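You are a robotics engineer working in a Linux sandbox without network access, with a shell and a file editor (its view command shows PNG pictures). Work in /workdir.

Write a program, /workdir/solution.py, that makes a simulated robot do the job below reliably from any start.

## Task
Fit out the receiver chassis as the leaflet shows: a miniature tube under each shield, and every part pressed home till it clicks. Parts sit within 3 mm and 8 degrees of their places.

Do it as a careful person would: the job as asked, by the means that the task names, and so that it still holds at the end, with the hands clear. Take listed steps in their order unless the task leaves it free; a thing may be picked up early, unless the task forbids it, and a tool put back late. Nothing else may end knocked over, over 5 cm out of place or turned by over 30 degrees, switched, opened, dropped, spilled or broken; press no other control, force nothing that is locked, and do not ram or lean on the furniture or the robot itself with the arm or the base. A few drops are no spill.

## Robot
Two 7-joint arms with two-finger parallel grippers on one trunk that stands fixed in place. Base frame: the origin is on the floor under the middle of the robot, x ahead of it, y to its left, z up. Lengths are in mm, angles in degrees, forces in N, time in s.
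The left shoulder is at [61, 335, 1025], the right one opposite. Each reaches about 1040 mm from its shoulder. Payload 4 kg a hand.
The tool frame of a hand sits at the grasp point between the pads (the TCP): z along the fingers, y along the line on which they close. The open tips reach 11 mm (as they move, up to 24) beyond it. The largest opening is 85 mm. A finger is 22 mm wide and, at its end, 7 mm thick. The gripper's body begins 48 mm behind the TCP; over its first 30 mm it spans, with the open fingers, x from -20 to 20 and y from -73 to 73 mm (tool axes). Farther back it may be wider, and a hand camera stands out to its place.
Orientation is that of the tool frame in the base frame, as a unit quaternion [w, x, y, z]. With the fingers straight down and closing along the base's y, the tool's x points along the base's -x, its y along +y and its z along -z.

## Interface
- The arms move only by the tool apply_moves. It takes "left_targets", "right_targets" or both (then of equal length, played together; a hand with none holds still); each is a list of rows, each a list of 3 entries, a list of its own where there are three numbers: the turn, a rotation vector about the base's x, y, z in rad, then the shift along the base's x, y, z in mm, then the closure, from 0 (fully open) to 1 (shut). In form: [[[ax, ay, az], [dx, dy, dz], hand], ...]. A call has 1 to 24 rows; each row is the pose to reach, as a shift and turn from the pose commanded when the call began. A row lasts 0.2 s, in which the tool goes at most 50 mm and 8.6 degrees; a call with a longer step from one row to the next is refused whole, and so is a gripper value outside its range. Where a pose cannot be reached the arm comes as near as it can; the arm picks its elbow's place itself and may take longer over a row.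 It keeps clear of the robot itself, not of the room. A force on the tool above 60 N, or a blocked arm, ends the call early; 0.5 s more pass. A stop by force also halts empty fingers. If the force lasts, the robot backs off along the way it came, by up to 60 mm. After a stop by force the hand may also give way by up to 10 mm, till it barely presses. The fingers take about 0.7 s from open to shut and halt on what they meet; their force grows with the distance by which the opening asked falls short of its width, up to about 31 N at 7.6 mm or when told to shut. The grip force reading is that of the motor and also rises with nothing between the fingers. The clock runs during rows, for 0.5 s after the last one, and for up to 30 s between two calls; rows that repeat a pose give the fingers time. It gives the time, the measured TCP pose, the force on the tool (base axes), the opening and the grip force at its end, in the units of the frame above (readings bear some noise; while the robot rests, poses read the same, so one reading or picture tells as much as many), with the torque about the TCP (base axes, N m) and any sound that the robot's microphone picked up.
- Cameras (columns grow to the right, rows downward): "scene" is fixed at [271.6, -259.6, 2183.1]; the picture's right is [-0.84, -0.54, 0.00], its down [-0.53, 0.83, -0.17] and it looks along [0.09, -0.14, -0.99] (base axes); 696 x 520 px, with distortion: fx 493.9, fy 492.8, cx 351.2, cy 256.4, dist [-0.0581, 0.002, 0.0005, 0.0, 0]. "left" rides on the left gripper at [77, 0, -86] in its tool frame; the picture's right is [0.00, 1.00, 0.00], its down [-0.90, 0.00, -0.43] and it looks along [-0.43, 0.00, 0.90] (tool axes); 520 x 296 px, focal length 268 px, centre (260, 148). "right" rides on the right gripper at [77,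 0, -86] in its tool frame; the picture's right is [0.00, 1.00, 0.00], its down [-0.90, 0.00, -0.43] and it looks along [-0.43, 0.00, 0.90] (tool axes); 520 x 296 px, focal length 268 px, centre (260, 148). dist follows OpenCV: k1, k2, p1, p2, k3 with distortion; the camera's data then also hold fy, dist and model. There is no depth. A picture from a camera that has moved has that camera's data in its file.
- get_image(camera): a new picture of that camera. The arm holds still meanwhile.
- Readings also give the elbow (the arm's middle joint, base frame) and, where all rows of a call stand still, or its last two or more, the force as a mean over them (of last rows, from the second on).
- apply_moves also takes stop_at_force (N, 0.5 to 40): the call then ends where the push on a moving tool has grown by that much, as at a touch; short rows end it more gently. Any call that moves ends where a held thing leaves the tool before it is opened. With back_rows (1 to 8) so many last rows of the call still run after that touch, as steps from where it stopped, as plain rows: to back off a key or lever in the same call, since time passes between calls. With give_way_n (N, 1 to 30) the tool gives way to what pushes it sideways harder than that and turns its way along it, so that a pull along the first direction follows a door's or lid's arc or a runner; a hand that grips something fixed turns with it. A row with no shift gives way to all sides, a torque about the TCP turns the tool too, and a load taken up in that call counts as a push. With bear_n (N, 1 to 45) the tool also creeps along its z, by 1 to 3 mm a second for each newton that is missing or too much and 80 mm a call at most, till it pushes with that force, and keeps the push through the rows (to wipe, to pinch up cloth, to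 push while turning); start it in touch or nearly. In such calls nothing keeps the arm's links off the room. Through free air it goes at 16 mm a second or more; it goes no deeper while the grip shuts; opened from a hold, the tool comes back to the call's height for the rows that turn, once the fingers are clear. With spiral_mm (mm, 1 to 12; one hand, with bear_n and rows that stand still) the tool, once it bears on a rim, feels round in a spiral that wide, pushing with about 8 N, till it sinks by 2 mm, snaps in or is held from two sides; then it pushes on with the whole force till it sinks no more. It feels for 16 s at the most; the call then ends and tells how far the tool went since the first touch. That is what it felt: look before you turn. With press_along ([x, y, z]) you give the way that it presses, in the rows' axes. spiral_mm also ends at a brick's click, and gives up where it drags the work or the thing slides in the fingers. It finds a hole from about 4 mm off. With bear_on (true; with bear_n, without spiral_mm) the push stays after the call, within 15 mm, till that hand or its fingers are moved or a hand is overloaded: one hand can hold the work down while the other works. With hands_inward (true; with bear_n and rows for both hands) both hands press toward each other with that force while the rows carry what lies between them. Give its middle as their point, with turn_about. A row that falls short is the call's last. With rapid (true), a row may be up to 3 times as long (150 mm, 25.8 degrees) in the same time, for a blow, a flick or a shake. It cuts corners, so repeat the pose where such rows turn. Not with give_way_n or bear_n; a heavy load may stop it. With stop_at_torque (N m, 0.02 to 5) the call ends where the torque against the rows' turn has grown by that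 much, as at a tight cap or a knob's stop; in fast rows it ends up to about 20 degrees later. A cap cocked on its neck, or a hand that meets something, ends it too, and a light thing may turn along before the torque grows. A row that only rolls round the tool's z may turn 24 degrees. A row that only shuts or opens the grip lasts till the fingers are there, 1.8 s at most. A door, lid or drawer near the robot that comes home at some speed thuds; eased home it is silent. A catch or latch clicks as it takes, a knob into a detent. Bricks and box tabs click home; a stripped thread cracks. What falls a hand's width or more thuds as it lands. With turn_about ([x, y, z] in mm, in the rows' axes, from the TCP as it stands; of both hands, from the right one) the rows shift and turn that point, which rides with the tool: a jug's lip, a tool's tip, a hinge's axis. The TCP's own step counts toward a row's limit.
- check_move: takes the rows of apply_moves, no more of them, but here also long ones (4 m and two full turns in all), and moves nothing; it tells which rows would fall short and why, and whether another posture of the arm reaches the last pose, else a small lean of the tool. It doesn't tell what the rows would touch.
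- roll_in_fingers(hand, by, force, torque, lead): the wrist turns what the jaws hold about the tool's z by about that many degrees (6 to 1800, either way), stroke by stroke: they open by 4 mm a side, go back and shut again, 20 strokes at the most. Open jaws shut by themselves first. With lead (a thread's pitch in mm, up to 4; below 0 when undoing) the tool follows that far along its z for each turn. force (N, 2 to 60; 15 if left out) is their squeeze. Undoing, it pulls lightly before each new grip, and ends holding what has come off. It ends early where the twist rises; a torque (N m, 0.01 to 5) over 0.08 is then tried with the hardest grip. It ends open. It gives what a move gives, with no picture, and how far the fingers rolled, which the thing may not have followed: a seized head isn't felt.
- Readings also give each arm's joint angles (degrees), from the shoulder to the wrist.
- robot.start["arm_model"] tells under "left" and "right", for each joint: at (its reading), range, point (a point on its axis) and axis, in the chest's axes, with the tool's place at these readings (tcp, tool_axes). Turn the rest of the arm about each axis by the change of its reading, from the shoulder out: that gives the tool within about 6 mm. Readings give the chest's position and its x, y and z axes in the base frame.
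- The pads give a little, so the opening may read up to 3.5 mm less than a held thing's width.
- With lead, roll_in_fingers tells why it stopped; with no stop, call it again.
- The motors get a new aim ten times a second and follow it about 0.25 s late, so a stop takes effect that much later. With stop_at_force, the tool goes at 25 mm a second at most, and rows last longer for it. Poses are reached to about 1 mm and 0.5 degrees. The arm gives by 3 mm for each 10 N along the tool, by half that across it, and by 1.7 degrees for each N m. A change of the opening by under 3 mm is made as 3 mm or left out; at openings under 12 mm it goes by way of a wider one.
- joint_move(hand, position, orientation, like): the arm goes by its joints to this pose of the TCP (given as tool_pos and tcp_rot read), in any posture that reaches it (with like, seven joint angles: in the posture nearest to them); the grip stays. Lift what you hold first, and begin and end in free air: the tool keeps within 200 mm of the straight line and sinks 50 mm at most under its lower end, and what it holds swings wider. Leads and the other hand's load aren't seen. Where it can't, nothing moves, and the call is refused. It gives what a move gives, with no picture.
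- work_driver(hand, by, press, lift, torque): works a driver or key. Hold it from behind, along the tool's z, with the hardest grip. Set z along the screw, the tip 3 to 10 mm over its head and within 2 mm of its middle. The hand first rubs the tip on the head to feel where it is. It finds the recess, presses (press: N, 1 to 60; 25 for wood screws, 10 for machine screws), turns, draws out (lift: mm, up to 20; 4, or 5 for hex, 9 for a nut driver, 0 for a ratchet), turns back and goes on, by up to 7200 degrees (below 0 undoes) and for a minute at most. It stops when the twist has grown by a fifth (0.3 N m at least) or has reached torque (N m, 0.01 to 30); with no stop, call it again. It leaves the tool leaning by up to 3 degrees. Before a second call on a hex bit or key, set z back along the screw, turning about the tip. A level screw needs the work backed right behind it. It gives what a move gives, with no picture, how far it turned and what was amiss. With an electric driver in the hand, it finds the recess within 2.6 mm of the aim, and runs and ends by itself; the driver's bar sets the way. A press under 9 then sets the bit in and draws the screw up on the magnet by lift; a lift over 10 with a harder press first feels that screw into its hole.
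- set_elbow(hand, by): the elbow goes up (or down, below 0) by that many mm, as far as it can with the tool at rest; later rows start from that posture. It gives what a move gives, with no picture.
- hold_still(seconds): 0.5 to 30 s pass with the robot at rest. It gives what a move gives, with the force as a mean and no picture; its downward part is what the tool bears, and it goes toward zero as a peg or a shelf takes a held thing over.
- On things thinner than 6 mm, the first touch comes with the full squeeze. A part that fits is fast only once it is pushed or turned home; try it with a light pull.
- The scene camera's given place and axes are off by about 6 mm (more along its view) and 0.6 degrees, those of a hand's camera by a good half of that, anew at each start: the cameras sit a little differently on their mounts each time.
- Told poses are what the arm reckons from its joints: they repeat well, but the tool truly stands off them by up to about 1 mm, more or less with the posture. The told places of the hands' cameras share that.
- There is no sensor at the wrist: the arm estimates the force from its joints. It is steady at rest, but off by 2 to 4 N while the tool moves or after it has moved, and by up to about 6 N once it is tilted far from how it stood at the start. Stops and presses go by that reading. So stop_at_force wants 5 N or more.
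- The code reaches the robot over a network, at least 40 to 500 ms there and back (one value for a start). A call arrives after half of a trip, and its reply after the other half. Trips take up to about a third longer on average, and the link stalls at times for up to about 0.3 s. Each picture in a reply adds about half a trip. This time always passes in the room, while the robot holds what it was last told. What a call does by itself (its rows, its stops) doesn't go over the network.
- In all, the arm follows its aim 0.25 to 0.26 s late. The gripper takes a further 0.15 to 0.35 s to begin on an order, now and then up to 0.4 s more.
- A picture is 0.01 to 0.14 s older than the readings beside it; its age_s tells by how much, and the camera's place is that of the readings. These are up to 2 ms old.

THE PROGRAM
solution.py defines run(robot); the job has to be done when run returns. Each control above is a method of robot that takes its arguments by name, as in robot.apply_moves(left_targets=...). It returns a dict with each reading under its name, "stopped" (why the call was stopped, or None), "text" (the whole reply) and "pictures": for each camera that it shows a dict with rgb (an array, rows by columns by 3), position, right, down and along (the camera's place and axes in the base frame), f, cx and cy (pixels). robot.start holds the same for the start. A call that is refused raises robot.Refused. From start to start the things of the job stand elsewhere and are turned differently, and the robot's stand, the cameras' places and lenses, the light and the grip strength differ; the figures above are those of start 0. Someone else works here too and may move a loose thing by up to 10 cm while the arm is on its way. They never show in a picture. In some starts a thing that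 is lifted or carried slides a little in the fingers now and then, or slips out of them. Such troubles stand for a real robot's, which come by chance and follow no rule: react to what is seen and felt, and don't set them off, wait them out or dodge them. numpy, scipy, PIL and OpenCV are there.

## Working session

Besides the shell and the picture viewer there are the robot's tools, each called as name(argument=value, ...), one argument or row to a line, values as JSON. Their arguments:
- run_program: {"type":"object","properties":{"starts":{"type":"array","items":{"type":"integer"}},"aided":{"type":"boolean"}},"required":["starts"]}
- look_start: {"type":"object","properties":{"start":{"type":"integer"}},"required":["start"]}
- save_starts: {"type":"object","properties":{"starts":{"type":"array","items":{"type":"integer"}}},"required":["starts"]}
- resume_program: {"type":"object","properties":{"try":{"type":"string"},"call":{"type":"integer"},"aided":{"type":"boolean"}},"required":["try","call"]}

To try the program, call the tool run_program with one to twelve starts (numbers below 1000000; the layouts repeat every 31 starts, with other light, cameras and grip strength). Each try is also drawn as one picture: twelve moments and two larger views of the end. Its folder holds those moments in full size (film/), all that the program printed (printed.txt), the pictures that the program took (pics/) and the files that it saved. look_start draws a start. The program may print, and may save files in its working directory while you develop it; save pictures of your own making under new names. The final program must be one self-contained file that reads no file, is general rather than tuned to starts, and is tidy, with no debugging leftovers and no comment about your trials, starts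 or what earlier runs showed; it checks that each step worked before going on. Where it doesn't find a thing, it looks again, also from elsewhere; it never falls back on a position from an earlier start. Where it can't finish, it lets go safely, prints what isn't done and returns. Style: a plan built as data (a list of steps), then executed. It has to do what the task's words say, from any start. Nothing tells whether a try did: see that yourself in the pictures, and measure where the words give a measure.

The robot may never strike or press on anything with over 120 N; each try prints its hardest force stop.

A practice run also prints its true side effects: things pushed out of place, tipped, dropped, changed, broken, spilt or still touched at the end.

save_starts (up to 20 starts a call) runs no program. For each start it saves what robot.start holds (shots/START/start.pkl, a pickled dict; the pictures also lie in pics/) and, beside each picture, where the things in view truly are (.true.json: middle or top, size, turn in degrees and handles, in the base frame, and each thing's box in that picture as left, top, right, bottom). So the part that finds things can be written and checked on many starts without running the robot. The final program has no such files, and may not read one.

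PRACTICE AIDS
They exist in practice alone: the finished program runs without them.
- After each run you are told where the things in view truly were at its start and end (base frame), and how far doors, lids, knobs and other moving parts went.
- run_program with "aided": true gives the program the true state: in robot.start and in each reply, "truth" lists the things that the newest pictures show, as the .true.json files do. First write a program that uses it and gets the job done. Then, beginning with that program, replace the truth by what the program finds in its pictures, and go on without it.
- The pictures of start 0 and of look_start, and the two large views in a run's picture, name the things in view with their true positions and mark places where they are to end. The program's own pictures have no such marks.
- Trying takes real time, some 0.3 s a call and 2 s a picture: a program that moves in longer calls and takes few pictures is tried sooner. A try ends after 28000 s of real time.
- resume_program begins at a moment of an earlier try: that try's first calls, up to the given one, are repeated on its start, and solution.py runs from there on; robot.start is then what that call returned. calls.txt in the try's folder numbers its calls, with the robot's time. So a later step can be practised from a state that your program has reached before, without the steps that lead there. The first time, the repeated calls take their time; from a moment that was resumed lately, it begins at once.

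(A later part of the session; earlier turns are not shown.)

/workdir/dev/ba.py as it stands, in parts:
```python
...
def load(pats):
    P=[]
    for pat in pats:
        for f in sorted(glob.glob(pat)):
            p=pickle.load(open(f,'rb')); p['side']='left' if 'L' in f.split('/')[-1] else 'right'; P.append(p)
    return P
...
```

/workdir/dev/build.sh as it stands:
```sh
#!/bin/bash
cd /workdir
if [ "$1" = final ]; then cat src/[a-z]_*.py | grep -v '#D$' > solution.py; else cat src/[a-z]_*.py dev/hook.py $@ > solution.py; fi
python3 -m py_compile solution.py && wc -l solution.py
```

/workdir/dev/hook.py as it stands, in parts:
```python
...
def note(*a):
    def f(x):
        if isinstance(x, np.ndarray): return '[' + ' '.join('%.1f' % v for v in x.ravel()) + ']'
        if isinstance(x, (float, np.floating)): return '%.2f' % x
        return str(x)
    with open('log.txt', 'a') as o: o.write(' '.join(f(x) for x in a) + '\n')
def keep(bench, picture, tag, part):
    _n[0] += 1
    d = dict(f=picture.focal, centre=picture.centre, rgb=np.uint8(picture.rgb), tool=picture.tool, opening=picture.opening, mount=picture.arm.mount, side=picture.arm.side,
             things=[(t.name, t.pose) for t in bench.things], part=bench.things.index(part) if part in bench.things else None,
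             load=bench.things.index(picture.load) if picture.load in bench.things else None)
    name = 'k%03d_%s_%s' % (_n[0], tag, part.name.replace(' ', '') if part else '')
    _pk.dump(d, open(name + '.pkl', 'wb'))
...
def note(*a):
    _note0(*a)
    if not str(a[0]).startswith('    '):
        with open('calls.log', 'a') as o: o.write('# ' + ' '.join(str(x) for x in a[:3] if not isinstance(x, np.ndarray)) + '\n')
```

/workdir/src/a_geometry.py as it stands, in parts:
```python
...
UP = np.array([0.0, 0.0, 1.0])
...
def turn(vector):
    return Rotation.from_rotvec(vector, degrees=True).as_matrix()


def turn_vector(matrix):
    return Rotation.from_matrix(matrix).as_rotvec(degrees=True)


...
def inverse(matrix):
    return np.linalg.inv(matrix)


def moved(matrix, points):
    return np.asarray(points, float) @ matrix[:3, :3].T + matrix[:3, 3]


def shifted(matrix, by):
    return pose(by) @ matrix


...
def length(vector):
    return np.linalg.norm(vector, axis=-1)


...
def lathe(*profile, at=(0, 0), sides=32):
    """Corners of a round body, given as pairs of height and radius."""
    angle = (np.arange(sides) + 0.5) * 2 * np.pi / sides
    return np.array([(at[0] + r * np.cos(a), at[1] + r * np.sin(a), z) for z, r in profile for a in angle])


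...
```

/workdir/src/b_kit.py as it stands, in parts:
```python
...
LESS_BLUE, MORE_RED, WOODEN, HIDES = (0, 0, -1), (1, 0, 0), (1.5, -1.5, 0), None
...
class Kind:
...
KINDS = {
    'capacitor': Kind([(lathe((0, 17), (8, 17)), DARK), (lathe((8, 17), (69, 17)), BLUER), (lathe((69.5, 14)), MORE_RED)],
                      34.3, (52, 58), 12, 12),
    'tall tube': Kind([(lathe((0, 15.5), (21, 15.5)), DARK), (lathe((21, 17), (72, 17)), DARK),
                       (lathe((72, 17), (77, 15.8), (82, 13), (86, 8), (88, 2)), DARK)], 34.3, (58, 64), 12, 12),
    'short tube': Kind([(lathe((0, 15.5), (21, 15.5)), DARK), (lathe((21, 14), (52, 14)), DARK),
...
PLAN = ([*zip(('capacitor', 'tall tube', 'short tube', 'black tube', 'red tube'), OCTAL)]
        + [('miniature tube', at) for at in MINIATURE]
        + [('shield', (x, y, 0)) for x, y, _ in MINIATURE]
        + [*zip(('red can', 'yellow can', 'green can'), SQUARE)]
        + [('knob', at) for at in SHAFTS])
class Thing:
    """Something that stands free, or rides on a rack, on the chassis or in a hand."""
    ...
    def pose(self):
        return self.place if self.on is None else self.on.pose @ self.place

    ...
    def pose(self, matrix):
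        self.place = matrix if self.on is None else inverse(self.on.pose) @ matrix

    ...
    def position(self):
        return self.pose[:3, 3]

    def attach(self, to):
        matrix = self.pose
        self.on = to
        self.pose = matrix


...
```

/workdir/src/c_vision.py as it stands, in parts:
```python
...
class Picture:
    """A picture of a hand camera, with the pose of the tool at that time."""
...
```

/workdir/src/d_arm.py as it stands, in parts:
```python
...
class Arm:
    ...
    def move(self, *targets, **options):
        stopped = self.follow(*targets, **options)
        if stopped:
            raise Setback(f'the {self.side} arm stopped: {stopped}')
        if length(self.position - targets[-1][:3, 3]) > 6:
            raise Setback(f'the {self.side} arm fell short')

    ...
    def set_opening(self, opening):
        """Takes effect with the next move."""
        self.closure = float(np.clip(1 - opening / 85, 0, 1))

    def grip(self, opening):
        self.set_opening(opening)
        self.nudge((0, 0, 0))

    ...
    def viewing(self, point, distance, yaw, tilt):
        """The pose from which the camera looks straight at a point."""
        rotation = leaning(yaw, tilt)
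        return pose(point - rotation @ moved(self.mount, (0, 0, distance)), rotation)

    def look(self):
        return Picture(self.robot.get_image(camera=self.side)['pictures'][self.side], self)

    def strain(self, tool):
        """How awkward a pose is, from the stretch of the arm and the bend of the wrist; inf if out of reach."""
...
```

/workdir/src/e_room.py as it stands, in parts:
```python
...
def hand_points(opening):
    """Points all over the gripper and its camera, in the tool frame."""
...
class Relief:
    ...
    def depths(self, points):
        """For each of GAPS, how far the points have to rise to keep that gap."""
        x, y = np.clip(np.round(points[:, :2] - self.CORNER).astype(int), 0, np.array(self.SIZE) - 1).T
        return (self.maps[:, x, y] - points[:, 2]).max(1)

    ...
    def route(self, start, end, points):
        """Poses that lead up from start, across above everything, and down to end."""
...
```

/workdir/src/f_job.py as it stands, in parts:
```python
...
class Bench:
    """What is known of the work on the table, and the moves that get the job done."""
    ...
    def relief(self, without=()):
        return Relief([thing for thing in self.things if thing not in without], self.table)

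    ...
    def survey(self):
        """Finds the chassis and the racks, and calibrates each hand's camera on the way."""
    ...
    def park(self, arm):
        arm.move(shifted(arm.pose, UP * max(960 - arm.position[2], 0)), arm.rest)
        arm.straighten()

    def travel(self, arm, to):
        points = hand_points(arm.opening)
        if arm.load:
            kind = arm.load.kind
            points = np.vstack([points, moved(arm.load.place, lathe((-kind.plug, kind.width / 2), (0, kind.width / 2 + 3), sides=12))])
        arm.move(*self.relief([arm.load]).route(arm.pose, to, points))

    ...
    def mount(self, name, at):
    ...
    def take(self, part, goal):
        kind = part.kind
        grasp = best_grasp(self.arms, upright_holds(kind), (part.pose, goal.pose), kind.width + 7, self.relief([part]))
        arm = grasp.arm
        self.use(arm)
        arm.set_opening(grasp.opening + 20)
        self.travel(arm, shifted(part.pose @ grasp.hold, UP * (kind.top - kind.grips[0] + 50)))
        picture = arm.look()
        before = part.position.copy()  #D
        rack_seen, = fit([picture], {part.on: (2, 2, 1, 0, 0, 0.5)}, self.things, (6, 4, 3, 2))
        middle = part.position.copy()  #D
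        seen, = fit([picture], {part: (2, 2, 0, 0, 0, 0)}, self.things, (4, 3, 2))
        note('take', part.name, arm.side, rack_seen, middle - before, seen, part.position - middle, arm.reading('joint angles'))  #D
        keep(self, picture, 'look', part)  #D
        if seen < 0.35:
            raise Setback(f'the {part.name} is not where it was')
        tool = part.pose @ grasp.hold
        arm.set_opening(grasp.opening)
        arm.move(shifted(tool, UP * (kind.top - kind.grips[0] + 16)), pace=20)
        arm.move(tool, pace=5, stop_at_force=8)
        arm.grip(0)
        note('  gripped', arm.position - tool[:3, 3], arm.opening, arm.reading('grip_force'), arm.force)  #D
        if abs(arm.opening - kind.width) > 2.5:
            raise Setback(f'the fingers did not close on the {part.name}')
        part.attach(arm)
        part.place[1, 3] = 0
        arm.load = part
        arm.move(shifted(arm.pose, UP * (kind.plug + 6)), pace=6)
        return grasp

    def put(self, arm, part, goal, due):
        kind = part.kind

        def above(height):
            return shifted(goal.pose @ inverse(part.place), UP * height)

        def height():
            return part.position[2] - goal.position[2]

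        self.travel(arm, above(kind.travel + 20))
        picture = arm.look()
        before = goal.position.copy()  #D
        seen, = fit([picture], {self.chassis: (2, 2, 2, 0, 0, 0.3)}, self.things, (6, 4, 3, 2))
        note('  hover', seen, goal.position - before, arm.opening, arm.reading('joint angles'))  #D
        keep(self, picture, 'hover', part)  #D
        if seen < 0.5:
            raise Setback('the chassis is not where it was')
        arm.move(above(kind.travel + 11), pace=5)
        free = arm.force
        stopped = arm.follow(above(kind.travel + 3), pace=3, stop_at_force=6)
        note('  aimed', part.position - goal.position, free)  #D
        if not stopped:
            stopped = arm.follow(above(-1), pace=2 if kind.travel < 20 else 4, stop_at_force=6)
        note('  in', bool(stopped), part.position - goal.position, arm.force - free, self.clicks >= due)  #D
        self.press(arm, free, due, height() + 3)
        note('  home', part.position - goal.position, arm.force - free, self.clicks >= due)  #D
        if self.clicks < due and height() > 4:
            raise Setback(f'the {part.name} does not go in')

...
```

View /workdir/v/a.png

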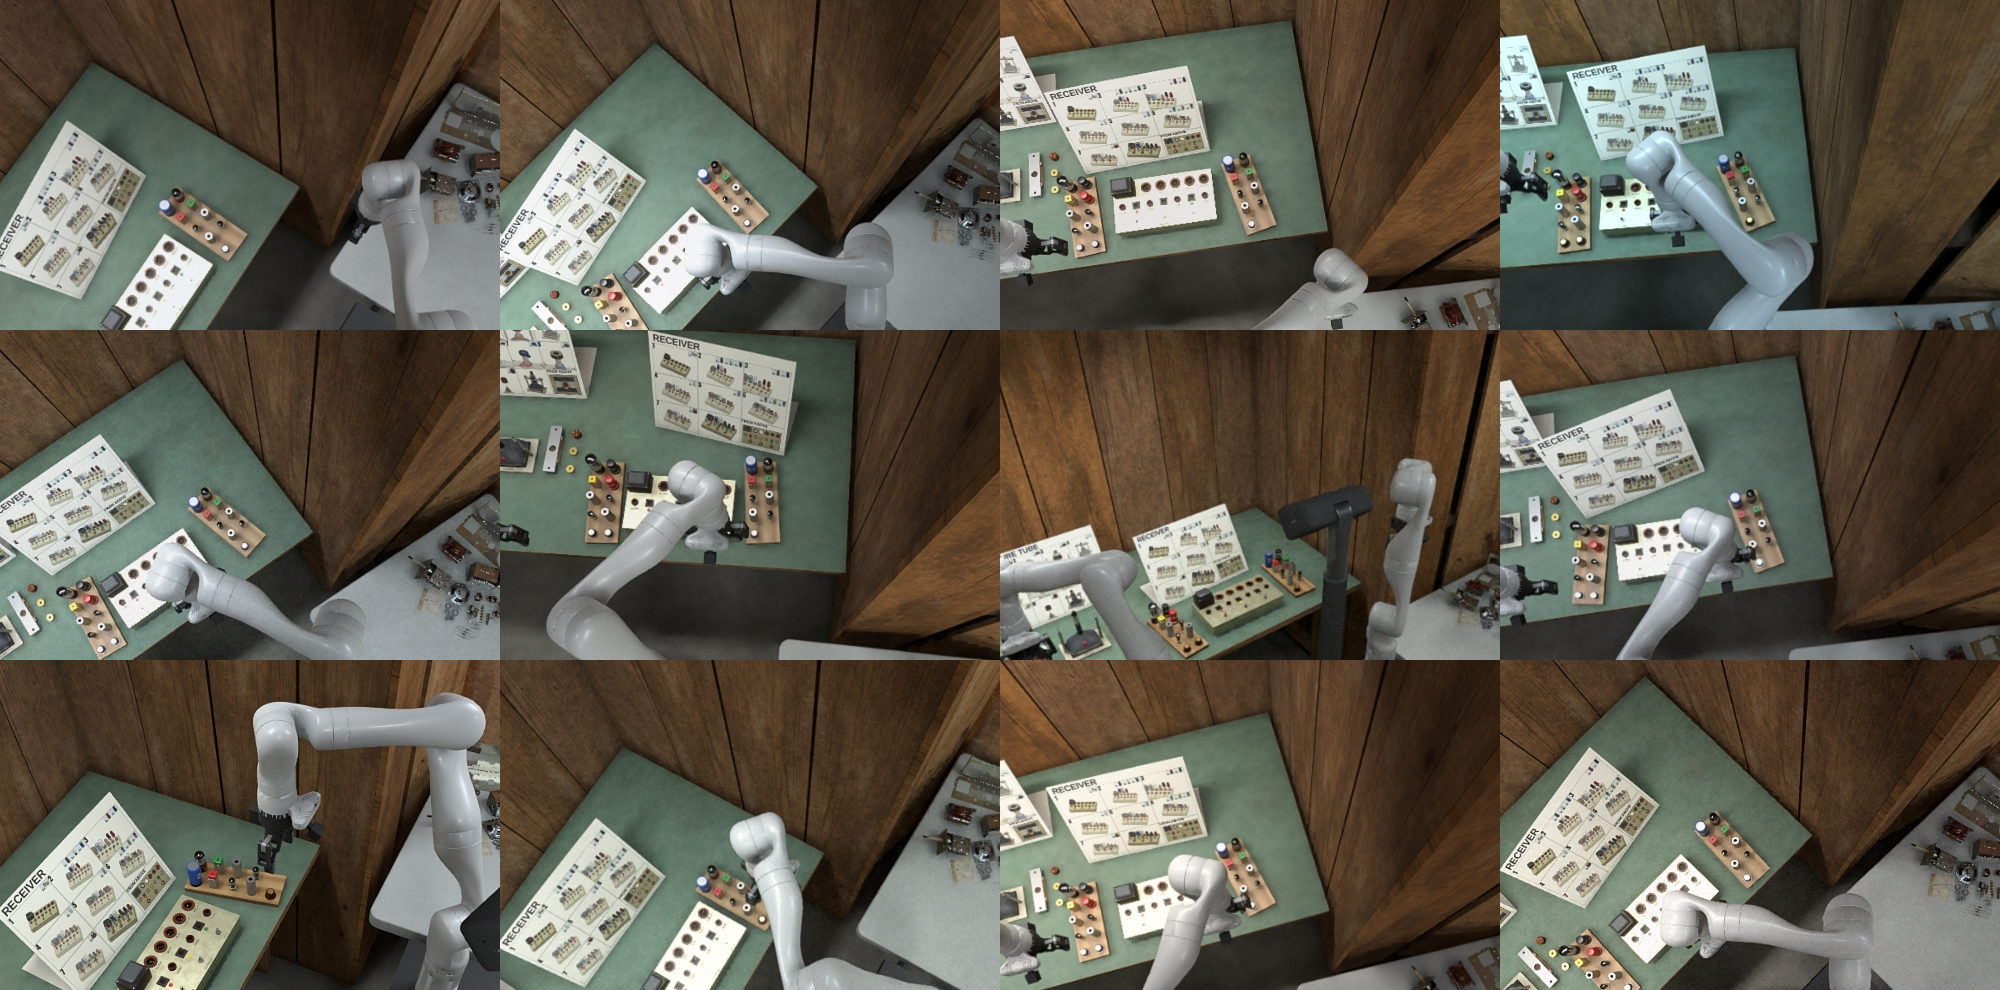

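```bash
cd /workdir && cat > dev/leaf.py <<'EOF'
import json,glob,cv2,numpy as np
from scipy.optimize import least_squares
res=[]
for s in range(0,31):
    fs=glob.glob('shots/%d/pics/*scene.png'%s)
    if not fs: continue
    im=cv2.imread(fs[0]); c=json.load(open(fs[0][:-3]+'json'))
    R=np.array([c['right'],c['down'],c['along']]); p=np.array(c['position']); K=np.array([[c['f'],0,c['cx']],[0,c.get('fy',c['f']),c['cy']],[0,0,1]]); D=np.array(c.get('dist',[0]*5),float)
    def proj(P): return cv2.projectPoints((np.array(P,float)-p)@R.T,np.zeros(3),np.zeros(3),K,D)[0][:,0]
    hsv=cv2.cvtColor(im,cv2.COLOR_BGR2HSV); g=im.min(2)
    q=proj([[930,-130,850]])[0].astype(int)
    if not(8<q[0]<im.shape[1]-8 and 8<q[1]<im.shape[0]-8): continue
    ref=np.percentile(g[q[1]-8:q[1]+8,q[0]-8:q[0]+8],80)
    m=cv2.morphologyEx(np.uint8(g>ref*.8),cv2.MORPH_CLOSE,np.ones((3,3)))
    cs=[k for k in cv2.findContours(m,cv2.RETR_EXTERNAL,cv2.CHAIN_APPROX_NONE)[0] if cv2.pointPolygonTest(k,tuple(q.tolist()),False)>0]
    if not cs: continue
    quad=cv2.approxPolyDP(cs[0],4,True)[:,0].astype(float)
    if len(quad)!=4: continue
    def corners(x):
        X,Y,yaw,W,L,el=x; d=np.array([np.cos(yaw),np.sin(yaw),0]); w=np.array([-d[1],d[0],0]); o=np.array([X,Y,744]); u=d*np.cos(el)+np.array([0,0,np.sin(el)])
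        return [o+w*W/2,o-w*W/2,o-w*W/2+u*L,o+w*W/2+u*L]
    best=min((least_squares(lambda x:(proj(corners(x))-np.roll(qq,k,0)).ravel(),[850,-130,0,400,300,1]) for qq in (quad,quad[::-1]) for k in range(4)),key=lambda r:r.cost+ (1e6 if r.x[3]<0 or r.x[4]<0 or abs(r.x[2])>1 else 0))
    x=best.x.copy(); x[[2,5]]=np.degrees(x[[2,5]]); print(s,x.round(0),round(best.cost,1))
EOF
python3 dev/leaf.py
```

```text
4 [878. -79.   0. 414. 303.  62.] 0.3
5 [ 908. -250.  -11.  416.  305.   62.] 0.7
9 [ 926. -143.   -4.  422.  298.   60.] 0.5
10 [ 854. -127.   -2.  414.  293.   59.] 0.9
11 [ 904. -191.    9.  414.  300.   62.] 0.5
14 [906. -84.  -0. 421. 296.  60.] 0.0
16 [876. -68.   2. 418. 298.  60.] 1.2
17 [ 901. -226.   13.  415.  298.   60.] 0.1
21 [ 888. -108.   -6.  413.  299.   62.] 0.4
23 [ 931. -149.   11.  418.  298.   60.] 1.2
25 [ 906. -221.  -12.  419.  297.   60.] 0.2
29 [ 928. -132.   -8.  415.  296.   61.] 0.5
```

```bash
cd /workdir && python3 - <<'EOF'
def sub(f,a,b,n=1):
    s=open(f).read(); assert a in s,(f,a); open(f,'w').write(s.replace(a,b,n))
sub('src/f_job.py',"{part.on: (2, 2, 1, 0, 0, 0.5)}, self.things, (6, 4, 3, 2))","{part.on: (4, 4, 1, 0, 0, 0.5)}, self.things, (12, 6, 4, 3, 2))")
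sub('src/f_job.py',"{self.chassis: (2, 2, 2, 0, 0, 0.3)}, self.things, (6, 4, 3, 2))","{self.chassis: (3, 3, 2, 0, 0, 0.3)}, self.things, (10, 6, 4, 3, 2))")
sub('src/f_job.py',"if seen < 0.35:","if seen < 0.25:")
sub('dev/hook.py',"    name = 'k%03d","    d['truth'] = getattr(picture, 'truth', None)\n    name = 'k%03d")
open('dev/hook.py','a').write('''def _look(self):
    r = self.robot.get_image(camera=self.side)
    p = Picture(r['pictures'][self.side], self); p.truth = r.get('truth')
    return p
Arm.look = _look
''')
EOF
cat > dev/e9.py <<'EOF'
TN={'capacitor':'capacitor','tall tube':'tall','short tube':'short','black tube':'black','red tube':'red metal','miniature tube':'miniature','shield':'shield','red can':'red coil','yellow can':'yellow','green can':'green','knob':'knob'}
def drop(bench, arm, part, goal, rng):
    kind = part.kind
    to = shifted(goal.pose @ inverse(part.place), UP * (kind.travel + 20))
    points = np.vstack([hand_points(arm.opening), moved(part.place, lathe((-kind.plug, kind.width / 2), (0, kind.width / 2 + 3), sides=12))])
    a, b, _ = bench.relief([part]).route(arm.pose, to, points)
    f = rng.uniform(0, 0.9)
    def at(f): return pose(a[:3, 3] + f * (b[:3, 3] - a[:3, 3]), turn(f * turn_vector(b[:3, :3] @ a[:3, :3].T)) @ a[:3, :3])
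    arm.move(a, at(f))
    arm.set_opening(kind.width + 8); part.attach(None); arm.load = None
    arm.move(at(min(1, f + 0.3)), pace=rng.uniform(10, 40))
def run(robot):
    bench = Bench(robot); bench.survey()
    seed = int(abs(robot.start['left_tool_pos'][0] * 10 + robot.start['right_tool_pos'][1] * 70)); rng = np.random.default_rng(seed)
    for i, (name, at) in enumerate(PLAN):
        try:
            if (i + seed) % 3: bench.mount(name, at); continue
            goal = Thing(name, KINDS[name], pose(at), bench.chassis)
            part = min((p for p in bench.loose if p.name == name), key=lambda p: length(p.position - goal.position))
            arm = bench.take(part, goal).arm
            drop(bench, arm, part, goal, rng)
            bench.loose.remove(part); bench.things.remove(part)
            spot = arm.position * (1, 1, 0) + UP * 770
            arm.move(shifted(arm.pose, UP * max(940 - arm.position[2], 1))); arm.set_opening(85)
            def view(point, d, yaw, tilt, tag):
                p = arm.viewing(point, d, yaw, tilt)
                p = shifted(p, UP * max(bench.relief().depths(moved(p, hand_points(85)))[-1] + 25, 0))
                if arm.strain(p) == np.inf: return None
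                bench.travel(arm, p); pic = arm.look(); keep(bench, pic, '%s%02d' % (tag, i), part); return pic
            found = None
            for off in ((0, 0, 0), (60, 150, 0), (60, -150, 0)):
                pic = view(spot + off, 330, 0, 25, 'wide')
                if pic is None: continue
                tr = pic.truth['things'] if isinstance(pic.truth, dict) else pic.truth
                for t in tr:
                    if TN[name] in t['name'] and not any(k.name == name and length((k.position - t['centre'])[:2]) < 5 for k in bench.things): found = t
            note('drop', i, name, spot, found)
            c = np.array(found['centre']) if found else spot
            if c[2] < 700: continue
            for yaw, tilt in ((0, 25), (45, 48), (-45, 48), (0, 2)):
                if c[0] < 800 or tilt < 30: view(c, 230, yaw, tilt, 'near')
            if found:
                ghost = Thing(name, Kind([(lathe((0, 12), (found['foot_top_z'][1] - 743, 12)), HIDES)]), pose((c[0], c[1], 743))); bench.things.append(ghost)
        except Setback as setback:
            note('FAIL', name, setback); arm = bench.active
            try:
                if arm.load:
                    part = arm.load; part.attach(None); arm.load = None; bench.loose.remove(part); bench.things.remove(part); arm.grip(part.kind.width + 8)
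                arm.move(shifted(arm.pose, UP * max(960 - arm.position[2], 1)))
            except Setback as s: note('FAIL2', s)
    bench.park(bench.active)
EOF
dev/build.sh dev/e9.py
```

```text
934 solution.py
```

run_program(
  starts=[2,3,4,5,6,7,8,9,10,11,12,13],
  aided=true,
)

```text
start 2: the program crashed; ended at 648 s after 346 calls; force stops 0; side effects: pressed on wall boards with the arm or base; picture: runs/016_start2/film.png
truly, at the start (base frame, mm): filter capacitor middle [749.0, -386.0, 784.0], turned -78.0 degrees; tall glass tube middle [759.0, 138.0, 793.0], turned -85.0 degrees; short glass tube middle [760.0, -435.0, 782.0], turned -78.0 degrees; black metal tube middle [763.0, 88.0, 776.0], turned -85.0 degrees; red metal tube middle [711.0, 83.0, 776.0], turned -85.0 degrees; miniature tube middle [603.0, 124.0, 775.0], turned -85.0 degrees; tube shield middle [607.0, 75.0, 783.0], turned -85.0 degrees; miniature tube middle [659.0, 79.0, 775.0], turned -85.0 degrees; tube shield middle [655.0, 129.0, 783.0], turned -85.0 degrees; miniature tube middle [607.0, -468.0, 775.0], turned -78.0 degrees; tube shield middle [597.0, -419.0, 783.0], turned -78.0 degrees; miniature tube middle [647.0, -408.0, 775.0], turned -78.0 degrees; tube shield middle [658.0, -457.0, 783.0], turned -78.0 degrees; red coil can middle [698.0, -397.0, 777.0], turned -78.0 degrees; yellow coil can middle [707.0, 133.0, 777.0], turned -85.0 degrees; green coil can middle [709.0, -446.0, 777.0], turned -78.0 degrees
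truly, at the end (base frame, mm): filter capacitor middle [712.0, -113.0, 821.0], turned -90.0 degrees; tall glass tube middle [712.0, -160.0, 830.0], turned -91.0 degrees; short glass tube middle [689.0, -276.0, 805.0], turned -80.0 degrees; black metal tube middle [796.0, -235.0, 762.0], turned -90.0 degrees; red metal tube middle [711.0, 83.0, 776.0], turned -85.0 degrees; miniature tube middle [656.0, -121.0, 815.0], turned -90.0 degrees; tube shield middle [656.0, -33.0, 816.0], turned -90.0 degrees; miniature tube middle [704.0, 15.0, 749.0], turned 108.0 degrees; tube shield middle [656.0, -121.0, 816.0], turned -90.0 degrees; miniature tube middle [650.0, -317.0, 815.0], turned -86.0 degrees; tube shield middle [608.0, -373.0, 768.0], turned -80.0 degrees; miniature tube middle [656.0, -209.0, 815.0], turned -90.0 degrees; tube shield middle [658.0, -457.0, 783.0], turned -78.0 degrees; red coil can middle [656.0, -77.0, 813.0], turned -89.0 degrees; yellow coil can middle [678.0, -219.0, 818.0], turned 0.0 degrees; green coil can middle [627.0, -250.0, 800.0], turned -24.0 degrees
Traceback (most recent call last):
  File "solution.py", line 934, in run
    bench.park(bench.active)
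    ~~~~~~~~~~^^^^^^^^^^^^^^
  File "solution.py", line 687, in park
    arm.move(shifted(arm.pose, UP * max(960 - arm.position[2], 0)), arm.rest)
    ~~~~~~~~^^^^^^^^^^^^^^^^^^^^^^^^^^^^^^^^^^^^^^^^^^^^^^^^^^^^^^^^^^^^^^^^^
  File "solution.py", line 457, in move
    raise Setback(f'the {self.side} arm fell short')
<run_path>.Setback: the right arm fell short

start 3: the program ran to its end; ended at 583 s after 349 calls; force stops 0; side effects: none; picture: runs/016_start3/film.png
truly, at the start (base frame, mm): filter capacitor middle [771.0, -397.0, 784.0], turned -71.0 degrees; tall glass tube middle [758.0, 125.0, 793.0], turned -86.0 degrees; short glass tube middle [788.0, -444.0, 782.0], turned -71.0 degrees; black metal tube middle [761.0, 75.0, 776.0], turned -86.0 degrees; red metal tube middle [710.0, 71.0, 776.0], turned -86.0 degrees; miniature tube middle [602.0, 114.0, 775.0], turned -86.0 degrees; tube shield middle [606.0, 64.0, 783.0], turned -86.0 degrees; miniature tube middle [658.0, 68.0, 775.0], turned -86.0 degrees; tube shield middle [654.0, 118.0, 783.0], turned -86.0 degrees; miniature tube middle [641.0, -496.0, 775.0], turned -71.0 degrees; tube shield middle [624.0, -448.0, 783.0], turned -71.0 degrees; miniature tube middle [673.0, -431.0, 775.0], turned -71.0 degrees; tube shield middle [690.0, -478.0, 783.0], turned -71.0 degrees; red coil can middle [722.0, -414.0, 777.0], turned -71.0 degrees; yellow coil can middle [706.0, 121.0, 777.0], turned -86.0 degrees; green coil can middle [739.0, -461.0, 777.0], turned -71.0 degrees
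truly, at the end (base frame, mm): filter capacitor middle [712.0, -113.0, 821.0], turned -90.0 degrees; tall glass tube middle [712.0, -160.0, 830.0], turned -90.0 degrees; short glass tube middle [856.0, -336.0, 756.0], turned 50.0 degrees; black metal tube middle [712.0, -253.0, 813.0], turned -90.0 degrees; red metal tube middle [712.0, -299.0, 813.0], turned -90.0 degrees; miniature tube middle [656.0, -121.0, 815.0], turned -90.0 degrees; tube shield middle [656.0, -33.0, 816.0], turned -90.0 degrees; miniature tube middle [641.0, 20.0, 749.0], turned -132.0 degrees; tube shield middle [656.0, -121.0, 816.0], turned -90.0 degrees; miniature tube middle [667.0, -499.0, 764.0], turned 113.0 degrees; tube shield middle [630.0, -306.0, 800.0], turned 178.0 degrees; miniature tube middle [656.0, -209.0, 815.0], turned -90.0 degrees; tube shield middle [656.0, -297.0, 816.0], turned -90.0 degrees; red coil can middle [722.0, -414.0, 777.0], turned -71.0 degrees; yellow coil can middle [622.0, 56.0, 768.0], turned 49.0 degrees; green coil can middle [739.0, -461.0, 777.0], turned -71.0 degrees

start 4: the program ran to its end; ended at 603 s after 397 calls; force stops 0; side effects: none; picture: runs/016_start4/film.png
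truly, at the start (base frame, mm): filter capacitor middle [784.0, -404.0, 784.0], turned -76.0 degrees; tall glass tube middle [784.0, 94.0, 793.0], turned -95.0 degrees; short glass tube middle [796.0, -452.0, 782.0], turned -76.0 degrees; black metal tube middle [780.0, 44.0, 776.0], turned -95.0 degrees; red metal tube middle [728.0, 48.0, 776.0], turned -95.0 degrees; miniature tube middle [629.0, 107.0, 775.0], turned -95.0 degrees; tube shield middle [625.0, 57.0, 783.0], turned -95.0 degrees; miniature tube middle [676.0, 52.0, 775.0], turned -95.0 degrees; tube shield middle [680.0, 102.0, 783.0], turned -95.0 degrees; miniature tube middle [645.0, -491.0, 775.0], turned -76.0 degrees; tube shield middle [633.0, -443.0, 783.0], turned -76.0 degrees; miniature tube middle [683.0, -430.0, 775.0], turned -76.0 degrees; tube shield middle [696.0, -478.0, 783.0], turned -76.0 degrees; red coil can middle [734.0, -417.0, 777.0], turned -76.0 degrees; yellow coil can middle [732.0, 98.0, 777.0], turned -95.0 degrees; green coil can middle [746.0, -465.0, 777.0], turned -76.0 degrees
truly, at the end (base frame, mm): filter capacitor middle [711.0, -104.0, 829.0], turned -80.0 degrees; tall glass tube middle [712.0, -160.0, 830.0], turned -90.0 degrees; short glass tube middle [712.0, -207.0, 819.0], turned -90.0 degrees; black metal tube middle [780.0, 44.0, 776.0], turned -99.0 degrees; red metal tube middle [712.0, -299.0, 813.0], turned -90.0 degrees; miniature tube middle [635.0, 58.0, 764.0], turned 137.0 degrees; tube shield middle [655.0, 8.0, 768.0], turned -107.0 degrees; miniature tube middle [656.0, -33.0, 815.0], turned -90.0 degrees; tube shield middle [656.0, -121.0, 816.0], turned -90.0 degrees; miniature tube middle [656.0, -297.0, 815.0], turned -89.0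 degrees; tube shield middle [656.0, -209.0, 816.0], turned -90.0 degrees; miniature tube middle [656.0, -209.0, 815.0], turned -90.0 degrees; tube shield middle [684.0, -412.0, 783.0], turned -80.0 degrees; red coil can middle [656.0, -77.0, 813.0], turned -90.0 degrees; yellow coil can middle [656.0, -165.0, 813.0], turned -90.0 degrees; green coil can middle [710.0, -376.0, 770.0], turned -85.0 degrees

start 5: the program ran to its end; ended at 709 s after 371 calls; force stops 0; side effects: none; picture: runs/016_start5/film.png
truly, at the start (base frame, mm): filter capacitor middle [796.0, -369.0, 784.0], turned -83.0 degrees; tall glass tube middle [767.0, 103.0, 793.0], turned -87.0 degrees; short glass tube middle [802.0, -419.0, 782.0], turned -83.0 degrees; black metal tube middle [770.0, 53.0, 776.0], turned -87.0 degrees; red metal tube middle [718.0, 50.0, 776.0], turned -87.0 degrees; miniature tube middle [612.0, 94.0, 775.0], turned -87.0 degrees; tube shield middle [614.0, 44.0, 783.0], turned -87.0 degrees; miniature tube middle [666.0, 47.0, 775.0], turned -87.0 degrees; tube shield middle [664.0, 97.0, 783.0], turned -87.0 degrees; miniature tube middle [647.0, -437.0, 775.0], turned -83.0 degrees; tube shield middle [641.0, -387.0, 783.0], turned -83.0 degrees; miniature tube middle [693.0, -381.0, 775.0], turned -83.0 degrees; tube shield middle [698.0, -431.0, 783.0], turned -83.0 degrees; red coil can middle [744.0, -375.0, 777.0], turned -83.0 degrees; yellow coil can middle [715.0, 100.0, 777.0], turned -87.0 degrees; green coil can middle [750.0, -425.0, 777.0], turned -83.0 degrees
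truly, at the end (base frame, mm): filter capacitor middle [770.0, -287.0, 781.0], turned -68.0 degrees; tall glass tube middle [712.0, -160.0, 830.0], turned -90.0 degrees; short glass tube middle [712.0, -207.0, 819.0], turned -91.0 degrees; black metal tube middle [842.0, -80.0, 773.0], turned -124.0 degrees; red metal tube middle [712.0, -299.0, 813.0], turned -90.0 degrees; miniature tube middle [502.0, 20.0, 749.0], turned 180.0 degrees; tube shield middle [625.0, 11.0, 782.0], turned -87.0 degrees; miniature tube middle [656.0, -33.0, 815.0], turned -90.0 degrees; tube shield middle [656.0, -121.0, 816.0], turned -90.0 degrees; miniature tube middle [656.0, -297.0, 815.0], turned -91.0 degrees; tube shield middle [656.0, -209.0, 816.0], turned -90.0 degrees; miniature tube middle [656.0, -209.0, 815.0], turned -90.0 degrees; tube shield middle [685.0, -387.0, 783.0], turned -85.0 degrees; red coil can middle [656.0, -77.0, 813.0], turned -90.0 degrees; yellow coil can middle [656.0, -165.0, 813.0], turned -90.0 degrees; green coil can middle [717.0, -419.0, 766.0], turned -83.0 degrees

start 6: the program ran to its end; ended at 574 s after 354 calls; force stops 0; side effects: none; picture: runs/016_start6/film.png
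truly, at the start (base frame, mm): filter capacitor middle [808.0, -415.0, 784.0], turned -92.0 degrees; tall glass tube middle [766.0, 137.0, 793.0], turned -83.0 degrees; short glass tube middle [806.0, -465.0, 782.0], turned -92.0 degrees; black metal tube middle [772.0, 87.0, 776.0], turned -83.0 degrees; red metal tube middle [720.0, 81.0, 776.0], turned -83.0 degrees; miniature tube middle [611.0, 118.0, 775.0], turned -83.0 degrees; tube shield middle [617.0, 68.0, 783.0], turned -83.0 degrees; miniature tube middle [668.0, 75.0, 775.0], turned -83.0 degrees; tube shield middle [662.0, 124.0, 783.0], turned -83.0 degrees; miniature tube middle [650.0, -460.0, 775.0], turned -92.0 degrees; tube shield middle [652.0, -410.0, 783.0], turned -92.0 degrees; miniature tube middle [704.0, -412.0, 775.0], turned -92.0 degrees; tube shield middle [702.0, -462.0, 783.0], turned -92.0 degrees; red coil can middle [756.0, -413.0, 777.0], turned -92.0 degrees; yellow coil can middle [714.0, 131.0, 777.0], turned -83.0 degrees; green coil can middle [754.0, -463.0, 777.0], turned -92.0 degrees
truly, at the end (base frame, mm): filter capacitor middle [661.0, -93.0, 808.0], turned -99.0 degrees; tall glass tube middle [712.0, -160.0, 830.0], turned -90.0 degrees; short glass tube middle [806.0, -465.0, 782.0], turned -92.0 degrees; black metal tube middle [712.0, -253.0, 813.0], turned -92.0 degrees; red metal tube middle [712.0, -299.0, 813.0], turned -90.0 degrees; tube shield middle [656.0, -33.0, 816.0], turned -90.0 degrees; miniature tube middle [664.0, 33.0, 767.0], turned -86.0 degrees; tube shield middle [656.0, -122.0, 816.0], turned -90.0 degrees; miniature tube middle [693.0, -349.0, 749.0], turned 54.0 degrees; tube shield middle [651.0, -415.0, 783.0], turned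 -93.0 degrees; miniature tube middle [656.0, -209.0, 815.0], turned -90.0 degrees; tube shield middle [702.0, -462.0, 783.0], turned -92.0 degrees; red coil can middle [665.0, -61.0, 817.0], turned -97.0 degrees; yellow coil can middle [714.0, 88.0, 766.0], turned 150.0 degrees; green coil can middle [656.0, -253.0, 813.0], turned -90.0 degrees; fluted knob middle [602.0, -255.0, 802.0], turned -90.0 degrees

start 7: the program ran to its end; ended at 575 s after 388 calls; force stops 0; side effects: none; picture: runs/016_start7/film.png
truly, at the start (base frame, mm): filter capacitor middle [774.0, -400.0, 784.0], turned -78.0 degrees; tall glass tube middle [758.0, 100.0, 793.0], turned -100.0 degrees; short glass tube middle [785.0, -449.0, 782.0], turned -78.0 degrees; black metal tube middle [750.0, 51.0, 776.0], turned -100.0 degrees; red metal tube middle [698.0, 59.0, 776.0], turned -100.0 degrees; miniature tube middle [604.0, 126.0, 775.0], turned -100.0 degrees; tube shield middle [596.0, 77.0, 783.0], turned -100.0 degrees; miniature tube middle [647.0, 68.0, 775.0], turned -100.0 degrees; tube shield middle [655.0, 117.0, 783.0], turned -100.0 degrees; miniature tube middle [633.0, -482.0, 775.0], turned -78.0 degrees; tube shield middle [622.0, -434.0, 783.0], turned -78.0 degrees; miniature tube middle [673.0, -422.0, 775.0], turned -78.0 degrees; tube shield middle [684.0, -471.0, 783.0], turned -78.0 degrees; red coil can middle [724.0, -411.0, 777.0], turned -78.0 degrees; yellow coil can middle [707.0, 109.0, 777.0], turned -100.0 degrees; green coil can middle [734.0, -460.0, 777.0], turned -78.0 degrees
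truly, at the end (base frame, mm): filter capacitor middle [808.0, -314.0, 758.0], turned -92.0 degrees; tall glass tube middle [712.0, -160.0, 830.0], turned -91.0 degrees; short glass tube middle [712.0, -207.0, 819.0], turned -90.0 degrees; black metal tube middle [809.0, -118.0, 755.0], turned 12.0 degrees; red metal tube middle [712.0, -299.0, 813.0], turned -90.0 degrees; miniature tube middle [638.0, -35.0, 815.0], turned -89.0 degrees; tube shield middle [609.0, 51.0, 783.0], turned -97.0 degrees; miniature tube middle [656.0, -33.0, 815.0], turned -90.0 degrees; tube shield middle [656.0, -121.0, 816.0], turned -90.0 degrees; miniature tube middle [656.0, -297.0, 815.0], turned -90.0 degrees; tube shield middle [656.0, -209.0, 816.0], turned -90.0 degrees; miniature tube middle [656.0, -209.0, 815.0], turned -90.0 degrees; tube shield middle [656.0, -298.0, 817.0], turned -108.0 degrees; red coil can middle [724.0, -411.0, 777.0], turned -78.0 degrees; yellow coil can middle [656.0, -165.0, 813.0], turned -90.0 degrees; green coil can middle [683.0, -267.0, 799.0], turned 178.0 degrees

start 8: the program ran to its end; ended at 645 s after 354 calls; force stops 0; side effects: none; picture: runs/016_start8/film.png
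truly, at the start (base frame, mm): filter capacitor middle [747.0, -397.0, 784.0], turned -79.0 degrees; tall glass tube middle [806.0, 132.0, 793.0], turned -87.0 degrees; short glass tube middle [757.0, -446.0, 782.0], turned -79.0 degrees; black metal tube middle [808.0, 82.0, 776.0], turned -87.0 degrees; red metal tube middle [756.0, 80.0, 776.0], turned -87.0 degrees; miniature tube middle [650.0, 125.0, 775.0], turned -87.0 degrees; tube shield middle [652.0, 75.0, 783.0], turned -87.0 degrees; miniature tube middle [704.0, 77.0, 775.0], turned -87.0 degrees; tube shield middle [702.0, 127.0, 783.0], turned -87.0 degrees; miniature tube middle [604.0, -476.0, 775.0], turned -79.0 degrees; tube shield middle [594.0, -427.0, 783.0], turned -79.0 degrees; miniature tube middle [645.0, -417.0, 775.0], turned -79.0 degrees; tube shield middle [655.0, -466.0, 783.0], turned -79.0 degrees; red coil can middle [696.0, -407.0, 777.0], turned -79.0 degrees; yellow coil can middle [754.0, 129.0, 777.0], turned -87.0 degrees; green coil can middle [706.0, -456.0, 777.0], turned -79.0 degrees
truly, at the end (base frame, mm): filter capacitor middle [679.0, -185.0, 811.0], turned -54.0 degrees; tall glass tube middle [783.0, -11.0, 758.0], turned -175.0 degrees; short glass tube middle [712.0, -207.0, 819.0], turned -90.0 degrees; black metal tube middle [779.0, -170.0, 755.0], turned -37.0 degrees; red metal tube middle [712.0, -299.0, 813.0], turned -91.0 degrees; miniature tube middle [672.0, 26.0, 749.0], turned -145.0 degrees; tube shield middle [617.0, 12.0, 752.0], turned -82.0 degrees; miniature tube middle [656.0, -33.0, 815.0], turned -90.0 degrees; tube shield middle [656.0, -121.0, 816.0], turned -89.0 degrees; miniature tube middle [656.0, -297.0, 815.0], turned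 -90.0 degrees; tube shield middle [606.0, -209.0, 800.0], turned -61.0 degrees; miniature tube middle [686.0, -254.0, 797.0], turned 165.0 degrees; tube shield middle [657.0, -411.0, 783.0], turned -82.0 degrees; red coil can middle [656.0, -77.0, 813.0], turned -89.0 degrees; yellow coil can middle [754.0, 130.0, 777.0], turned -88.0 degrees; green coil can middle [689.0, -387.0, 785.0], turned -86.0 degrees

start 9: the program ran to its end; ended at 608 s after 375 calls; force stops 0; side effects: none; picture: runs/016_start9/film.png
truly, at the start (base frame, mm): filter capacitor middle [759.0, -377.0, 784.0], turned -90.0 degrees; tall glass tube middle [807.0, 115.0, 793.0], turned -92.0 degrees; short glass tube middle [759.0, -427.0, 782.0], turned -90.0 degrees; black metal tube middle [805.0, 65.0, 776.0], turned -92.0 degrees; red metal tube middle [753.0, 66.0, 776.0], turned -92.0 degrees; miniature tube middle [651.0, 119.0, 775.0], turned -92.0 degrees; tube shield middle [649.0, 69.0, 783.0], turned -92.0 degrees; miniature tube middle [701.0, 68.0, 775.0], turned -92.0 degrees; tube shield middle [703.0, 118.0, 783.0], turned -92.0 degrees; miniature tube middle [603.0, -426.0, 775.0], turned -90.0 degrees; tube shield middle [603.0, -376.0, 783.0], turned -90.0 degrees; miniature tube middle [655.0, -376.0, 775.0], turned -90.0 degrees; tube shield middle [655.0, -426.0, 783.0], turned -90.0 degrees; red coil can middle [707.0, -377.0, 777.0], turned -90.0 degrees; yellow coil can middle [755.0, 116.0, 777.0], turned -92.0 degrees; green coil can middle [707.0, -427.0, 777.0], turned -90.0 degrees
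truly, at the end (base frame, mm): filter capacitor middle [712.0, -114.0, 821.0], turned -90.0 degrees; tall glass tube middle [779.0, -35.0, 758.0], turned 10.0 degrees; short glass tube middle [712.0, -207.0, 819.0], turned -90.0 degrees; black metal tube middle [712.0, -253.0, 813.0], turned -90.0 degrees; red metal tube middle [833.0, -2.0, 755.0], turned -89.0 degrees; miniature tube middle [656.0, -121.0, 815.0], turned -90.0 degrees; tube shield middle [656.0, -33.0, 816.0], turned -90.0 degrees; miniature tube middle [656.0, -33.0, 815.0], turned -90.0 degrees; tube shield middle [690.0, 18.0, 773.0], turned -96.0 degrees; miniature tube middle [603.0, -426.0, 775.0], turned -90.0 degrees; tube shield middle [656.0, -209.0, 816.0], turned -90.0 degrees; miniature tube middle [655.0, -313.0, 815.0], turned -92.0 degrees; tube shield middle [655.0, -426.0, 783.0], turned -90.0 degrees; red coil can middle [681.0, -240.0, 818.0], turned -97.0 degrees; yellow coil can middle [656.0, -165.0, 813.0], turned -89.0 degrees; green coil can middle [656.0, -253.0, 813.0], turned -90.0 degrees

start 10: the program ran to its end; ended at 579 s after 390 calls; force stops 0; side effects: none; picture: runs/016_start10/film.png
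truly, at the start (base frame, mm): filter capacitor middle [778.0, -380.0, 784.0], turned -77.0 degrees; tall glass tube middle [780.0, 142.0, 793.0], turned -89.0 degrees; short glass tube middle [789.0, -429.0, 782.0], turned -77.0 degrees; black metal tube middle [781.0, 92.0, 776.0], turned -89.0 degrees; red metal tube middle [729.0, 92.0, 776.0], turned -89.0 degrees; miniature tube middle [624.0, 141.0, 775.0], turned -89.0 degrees; tube shield middle [625.0, 91.0, 783.0], turned -89.0 degrees; miniature tube middle [677.0, 91.0, 775.0], turned -89.0 degrees; tube shield middle [676.0, 141.0, 783.0], turned -89.0 degrees; miniature tube middle [637.0, -463.0, 775.0], turned -77.0 degrees; tube shield middle [626.0, -415.0, 783.0], turned -77.0 degrees; miniature tube middle [677.0, -403.0, 775.0], turned -77.0 degrees; tube shield middle [688.0, -452.0, 783.0], turned -77.0 degrees; red coil can middle [727.0, -391.0, 777.0], turned -77.0 degrees; yellow coil can middle [728.0, 142.0, 777.0], turned -89.0 degrees; green coil can middle [738.0, -440.0, 777.0], turned -77.0 degrees
truly, at the end (base frame, mm): filter capacitor middle [712.0, -113.0, 821.0], turned -89.0 degrees; tall glass tube middle [704.0, 13.0, 757.0], turned 86.0 degrees; short glass tube middle [712.0, -207.0, 819.0], turned -90.0 degrees; black metal tube middle [712.0, -253.0, 813.0], turned -90.0 degrees; red metal tube middle [751.0, 50.0, 755.0], turned -66.0 degrees; miniature tube middle [656.0, -121.0, 815.0], turned -90.0 degrees; tube shield middle [656.0, -33.0, 816.0], turned -90.0 degrees; miniature tube middle [656.0, -33.0, 815.0], turned -90.0 degrees; tube shield middle [671.0, 83.0, 783.0], turned -91.0 degrees; miniature tube middle [656.0, -297.0, 815.0], turned -90.0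 degrees; tube shield middle [656.0, -209.0, 816.0], turned -90.0 degrees; miniature tube middle [671.0, -347.0, 767.0], turned -81.0 degrees; tube shield middle [656.0, -297.0, 816.0], turned -89.0 degrees; red coil can middle [669.0, -140.0, 818.0], turned -84.0 degrees; yellow coil can middle [728.0, 142.0, 777.0], turned -89.0 degrees; green coil can middle [656.0, -253.0, 813.0], turned -90.0 degrees

start 11: the program ran to its end; ended at 610 s after 390 calls; force stops 0; side effects: none; picture: runs/016_start11/film.png
truly, at the start (base frame, mm): filter capacitor middle [752.0, -431.0, 784.0], turned -93.0 degrees; tall glass tube middle [779.0, 138.0, 793.0], turned -92.0 degrees; short glass tube middle [750.0, -481.0, 782.0], turned -93.0 degrees; black metal tube middle [777.0, 88.0, 776.0], turned -92.0 degrees; red metal tube middle [725.0, 90.0, 776.0], turned -92.0 degrees; miniature tube middle [623.0, 144.0, 775.0], turned -92.0 degrees; tube shield middle [621.0, 94.0, 783.0], turned -92.0 degrees; miniature tube middle [673.0, 92.0, 775.0], turned -92.0 degrees; tube shield middle [675.0, 142.0, 783.0], turned -92.0 degrees; miniature tube middle [594.0, -473.0, 775.0], turned -93.0 degrees; tube shield middle [596.0, -423.0, 783.0], turned -93.0 degrees; miniature tube middle [648.0, -425.0, 775.0], turned -93.0 degrees; tube shield middle [646.0, -475.0, 783.0], turned -93.0 degrees; red coil can middle [700.0, -428.0, 777.0], turned -93.0 degrees; yellow coil can middle [727.0, 140.0, 777.0], turned -92.0 degrees; green coil can middle [698.0, -478.0, 777.0], turned -93.0 degrees
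truly, at the end (base frame, mm): filter capacitor middle [689.0, -187.0, 809.0], turned -124.0 degrees; tall glass tube middle [712.0, -160.0, 830.0], turned -90.0 degrees; short glass tube middle [750.0, -481.0, 782.0], turned -93.0 degrees; black metal tube middle [858.0, 58.0, 755.0], turned -72.0 degrees; red metal tube middle [712.0, -299.0, 813.0], turned -90.0 degrees; miniature tube middle [637.0, 35.0, 767.0], turned -100.0 degrees; tube shield middle [656.0, -33.0, 817.0], turned -89.0 degrees; tube shield middle [656.0, -121.0, 816.0], turned -91.0 degrees; miniature tube middle [656.0, -297.0, 815.0], turned -90.0 degrees; tube shield middle [656.0, -209.0, 816.0], turned -90.0 degrees; miniature tube middle [656.0, -209.0, 815.0], turned -90.0 degrees; tube shield middle [627.0, -354.0, 752.0], turned -3.0 degrees; red coil can middle [656.0, -77.0, 813.0], turned -91.0 degrees; yellow coil can middle [656.0, -167.0, 855.0], turned -90.0 degrees; green coil can middle [694.0, -435.0, 785.0], turned -97.0 degrees; fluted knob middle [584.0, -26.0, 798.0], turned -91.0 degrees

start 12: the program ran to its end; ended at 650 s after 395 calls; force stops 0; side effects: none; picture: runs/016_start12/film.png
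truly, at the start (base frame, mm): filter capacitor middle [783.0, -376.0, 784.0], turned -83.0 degrees; tall glass tube middle [760.0, 120.0, 793.0], turned -85.0 degrees; short glass tube middle [789.0, -425.0, 782.0], turned -83.0 degrees; black metal tube middle [764.0, 71.0, 776.0], turned -85.0 degrees; red metal tube middle [712.0, 66.0, 776.0], turned -85.0 degrees; miniature tube middle [605.0, 107.0, 775.0], turned -85.0 degrees; tube shield middle [609.0, 57.0, 783.0], turned -85.0 degrees; miniature tube middle [661.0, 62.0, 775.0], turned -85.0 degrees; tube shield middle [656.0, 112.0, 783.0], turned -85.0 degrees; miniature tube middle [635.0, -445.0, 775.0], turned -83.0 degrees; tube shield middle [628.0, -396.0, 783.0], turned -83.0 degrees; miniature tube middle [680.0, -389.0, 775.0], turned -83.0 degrees; tube shield middle [686.0, -439.0, 783.0], turned -83.0 degrees; red coil can middle [731.0, -382.0, 777.0], turned -83.0 degrees; yellow coil can middle [708.0, 116.0, 777.0], turned -85.0 degrees; green coil can middle [738.0, -432.0, 777.0], turned -83.0 degrees
truly, at the end (base frame, mm): filter capacitor middle [712.0, -113.0, 821.0], turned -90.0 degrees; tall glass tube middle [805.0, 3.0, 758.0], turned 131.0 degrees; short glass tube middle [712.0, -207.0, 819.0], turned -90.0 degrees; black metal tube middle [712.0, -253.0, 813.0], turned -90.0 degrees; red metal tube middle [706.0, -343.0, 755.0], turned 3.0 degrees; miniature tube middle [656.0, -121.0, 815.0], turned -90.0 degrees; tube shield middle [658.0, 23.0, 752.0], turned 93.0 degrees; miniature tube middle [674.0, -60.0, 797.0], turned -173.0 degrees; tube shield middle [655.0, 44.0, 772.0], turned 135.0 degrees; miniature tube middle [635.0, -445.0, 775.0], turned -83.0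 degrees; tube shield middle [656.0, -209.0, 816.0], turned -89.0 degrees; miniature tube middle [653.0, -409.0, 764.0], turned -25.0 degrees; tube shield middle [656.0, -297.0, 816.0], turned -87.0 degrees; red coil can middle [717.0, -147.0, 803.0], turned -98.0 degrees; yellow coil can middle [656.0, -165.0, 813.0], turned -90.0 degrees; green coil can middle [656.0, -253.0, 813.0], turned -90.0 degrees

start 13: the program ran to its end; ended at 569 s after 379 calls; force stops 0; side effects: none; picture: runs/016_start13/film.png
truly, at the start (base frame, mm): filter capacitor middle [813.0, -399.0, 784.0], turned -84.0 degrees; tall glass tube middle [769.0, 101.0, 793.0], turned -100.0 degrees; short glass tube middle [818.0, -449.0, 782.0], turned -84.0 degrees; black metal tube middle [760.0, 51.0, 776.0], turned -100.0 degrees; red metal tube middle [709.0, 61.0, 776.0], turned -100.0 degrees; miniature tube middle [615.0, 128.0, 775.0], turned -100.0 degrees; tube shield middle [607.0, 79.0, 783.0], turned -100.0 degrees; miniature tube middle [658.0, 70.0, 775.0], turned -100.0 degrees; tube shield middle [667.0, 119.0, 783.0], turned -100.0 degrees; miniature tube middle [663.0, -465.0, 775.0], turned -84.0 degrees; tube shield middle [657.0, -416.0, 783.0], turned -84.0 degrees; miniature tube middle [709.0, -410.0, 775.0], turned -84.0 degrees; tube shield middle [715.0, -460.0, 783.0], turned -84.0 degrees; red coil can middle [761.0, -405.0, 777.0], turned -84.0 degrees; yellow coil can middle [718.0, 110.0, 777.0], turned -100.0 degrees; green coil can middle [766.0, -454.0, 777.0], turned -84.0 degrees
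truly, at the end (base frame, mm): filter capacitor middle [712.0, -114.0, 821.0], turned -90.0 degrees; tall glass tube middle [793.0, -109.0, 758.0], turned -173.0 degrees; short glass tube middle [712.0, -207.0, 819.0], turned -90.0 degrees; black metal tube middle [712.0, -253.0, 813.0], turned -91.0 degrees; red metal tube middle [716.0, -153.0, 818.0], turned -76.0 degrees; miniature tube middle [656.0, -121.0, 815.0], turned -90.0 degrees; tube shield middle [656.0, -33.0, 816.0], turned -90.0 degrees; miniature tube middle [656.0, -33.0, 815.0], turned -90.0 degrees; tube shield middle [655.0, 18.0, 771.0], turned -79.0 degrees; miniature tube middle [656.0, -297.0, 815.0], turned -90.0 degrees; tube shield middle [656.0, -209.0, 816.0], turned -90.0 degrees; miniature tube middle [684.0, -267.0, 797.0], turned 17.0 degrees; tube shield middle [656.0, -297.0, 816.0], turned -90.0 degrees; red coil can middle [830.0, -175.0, 751.0], turned 51.0 degrees; yellow coil can middle [656.0, -165.0, 813.0], turned -91.0 degrees; green coil can middle [656.0, -253.0, 813.0], turned -90.0 degrees
```

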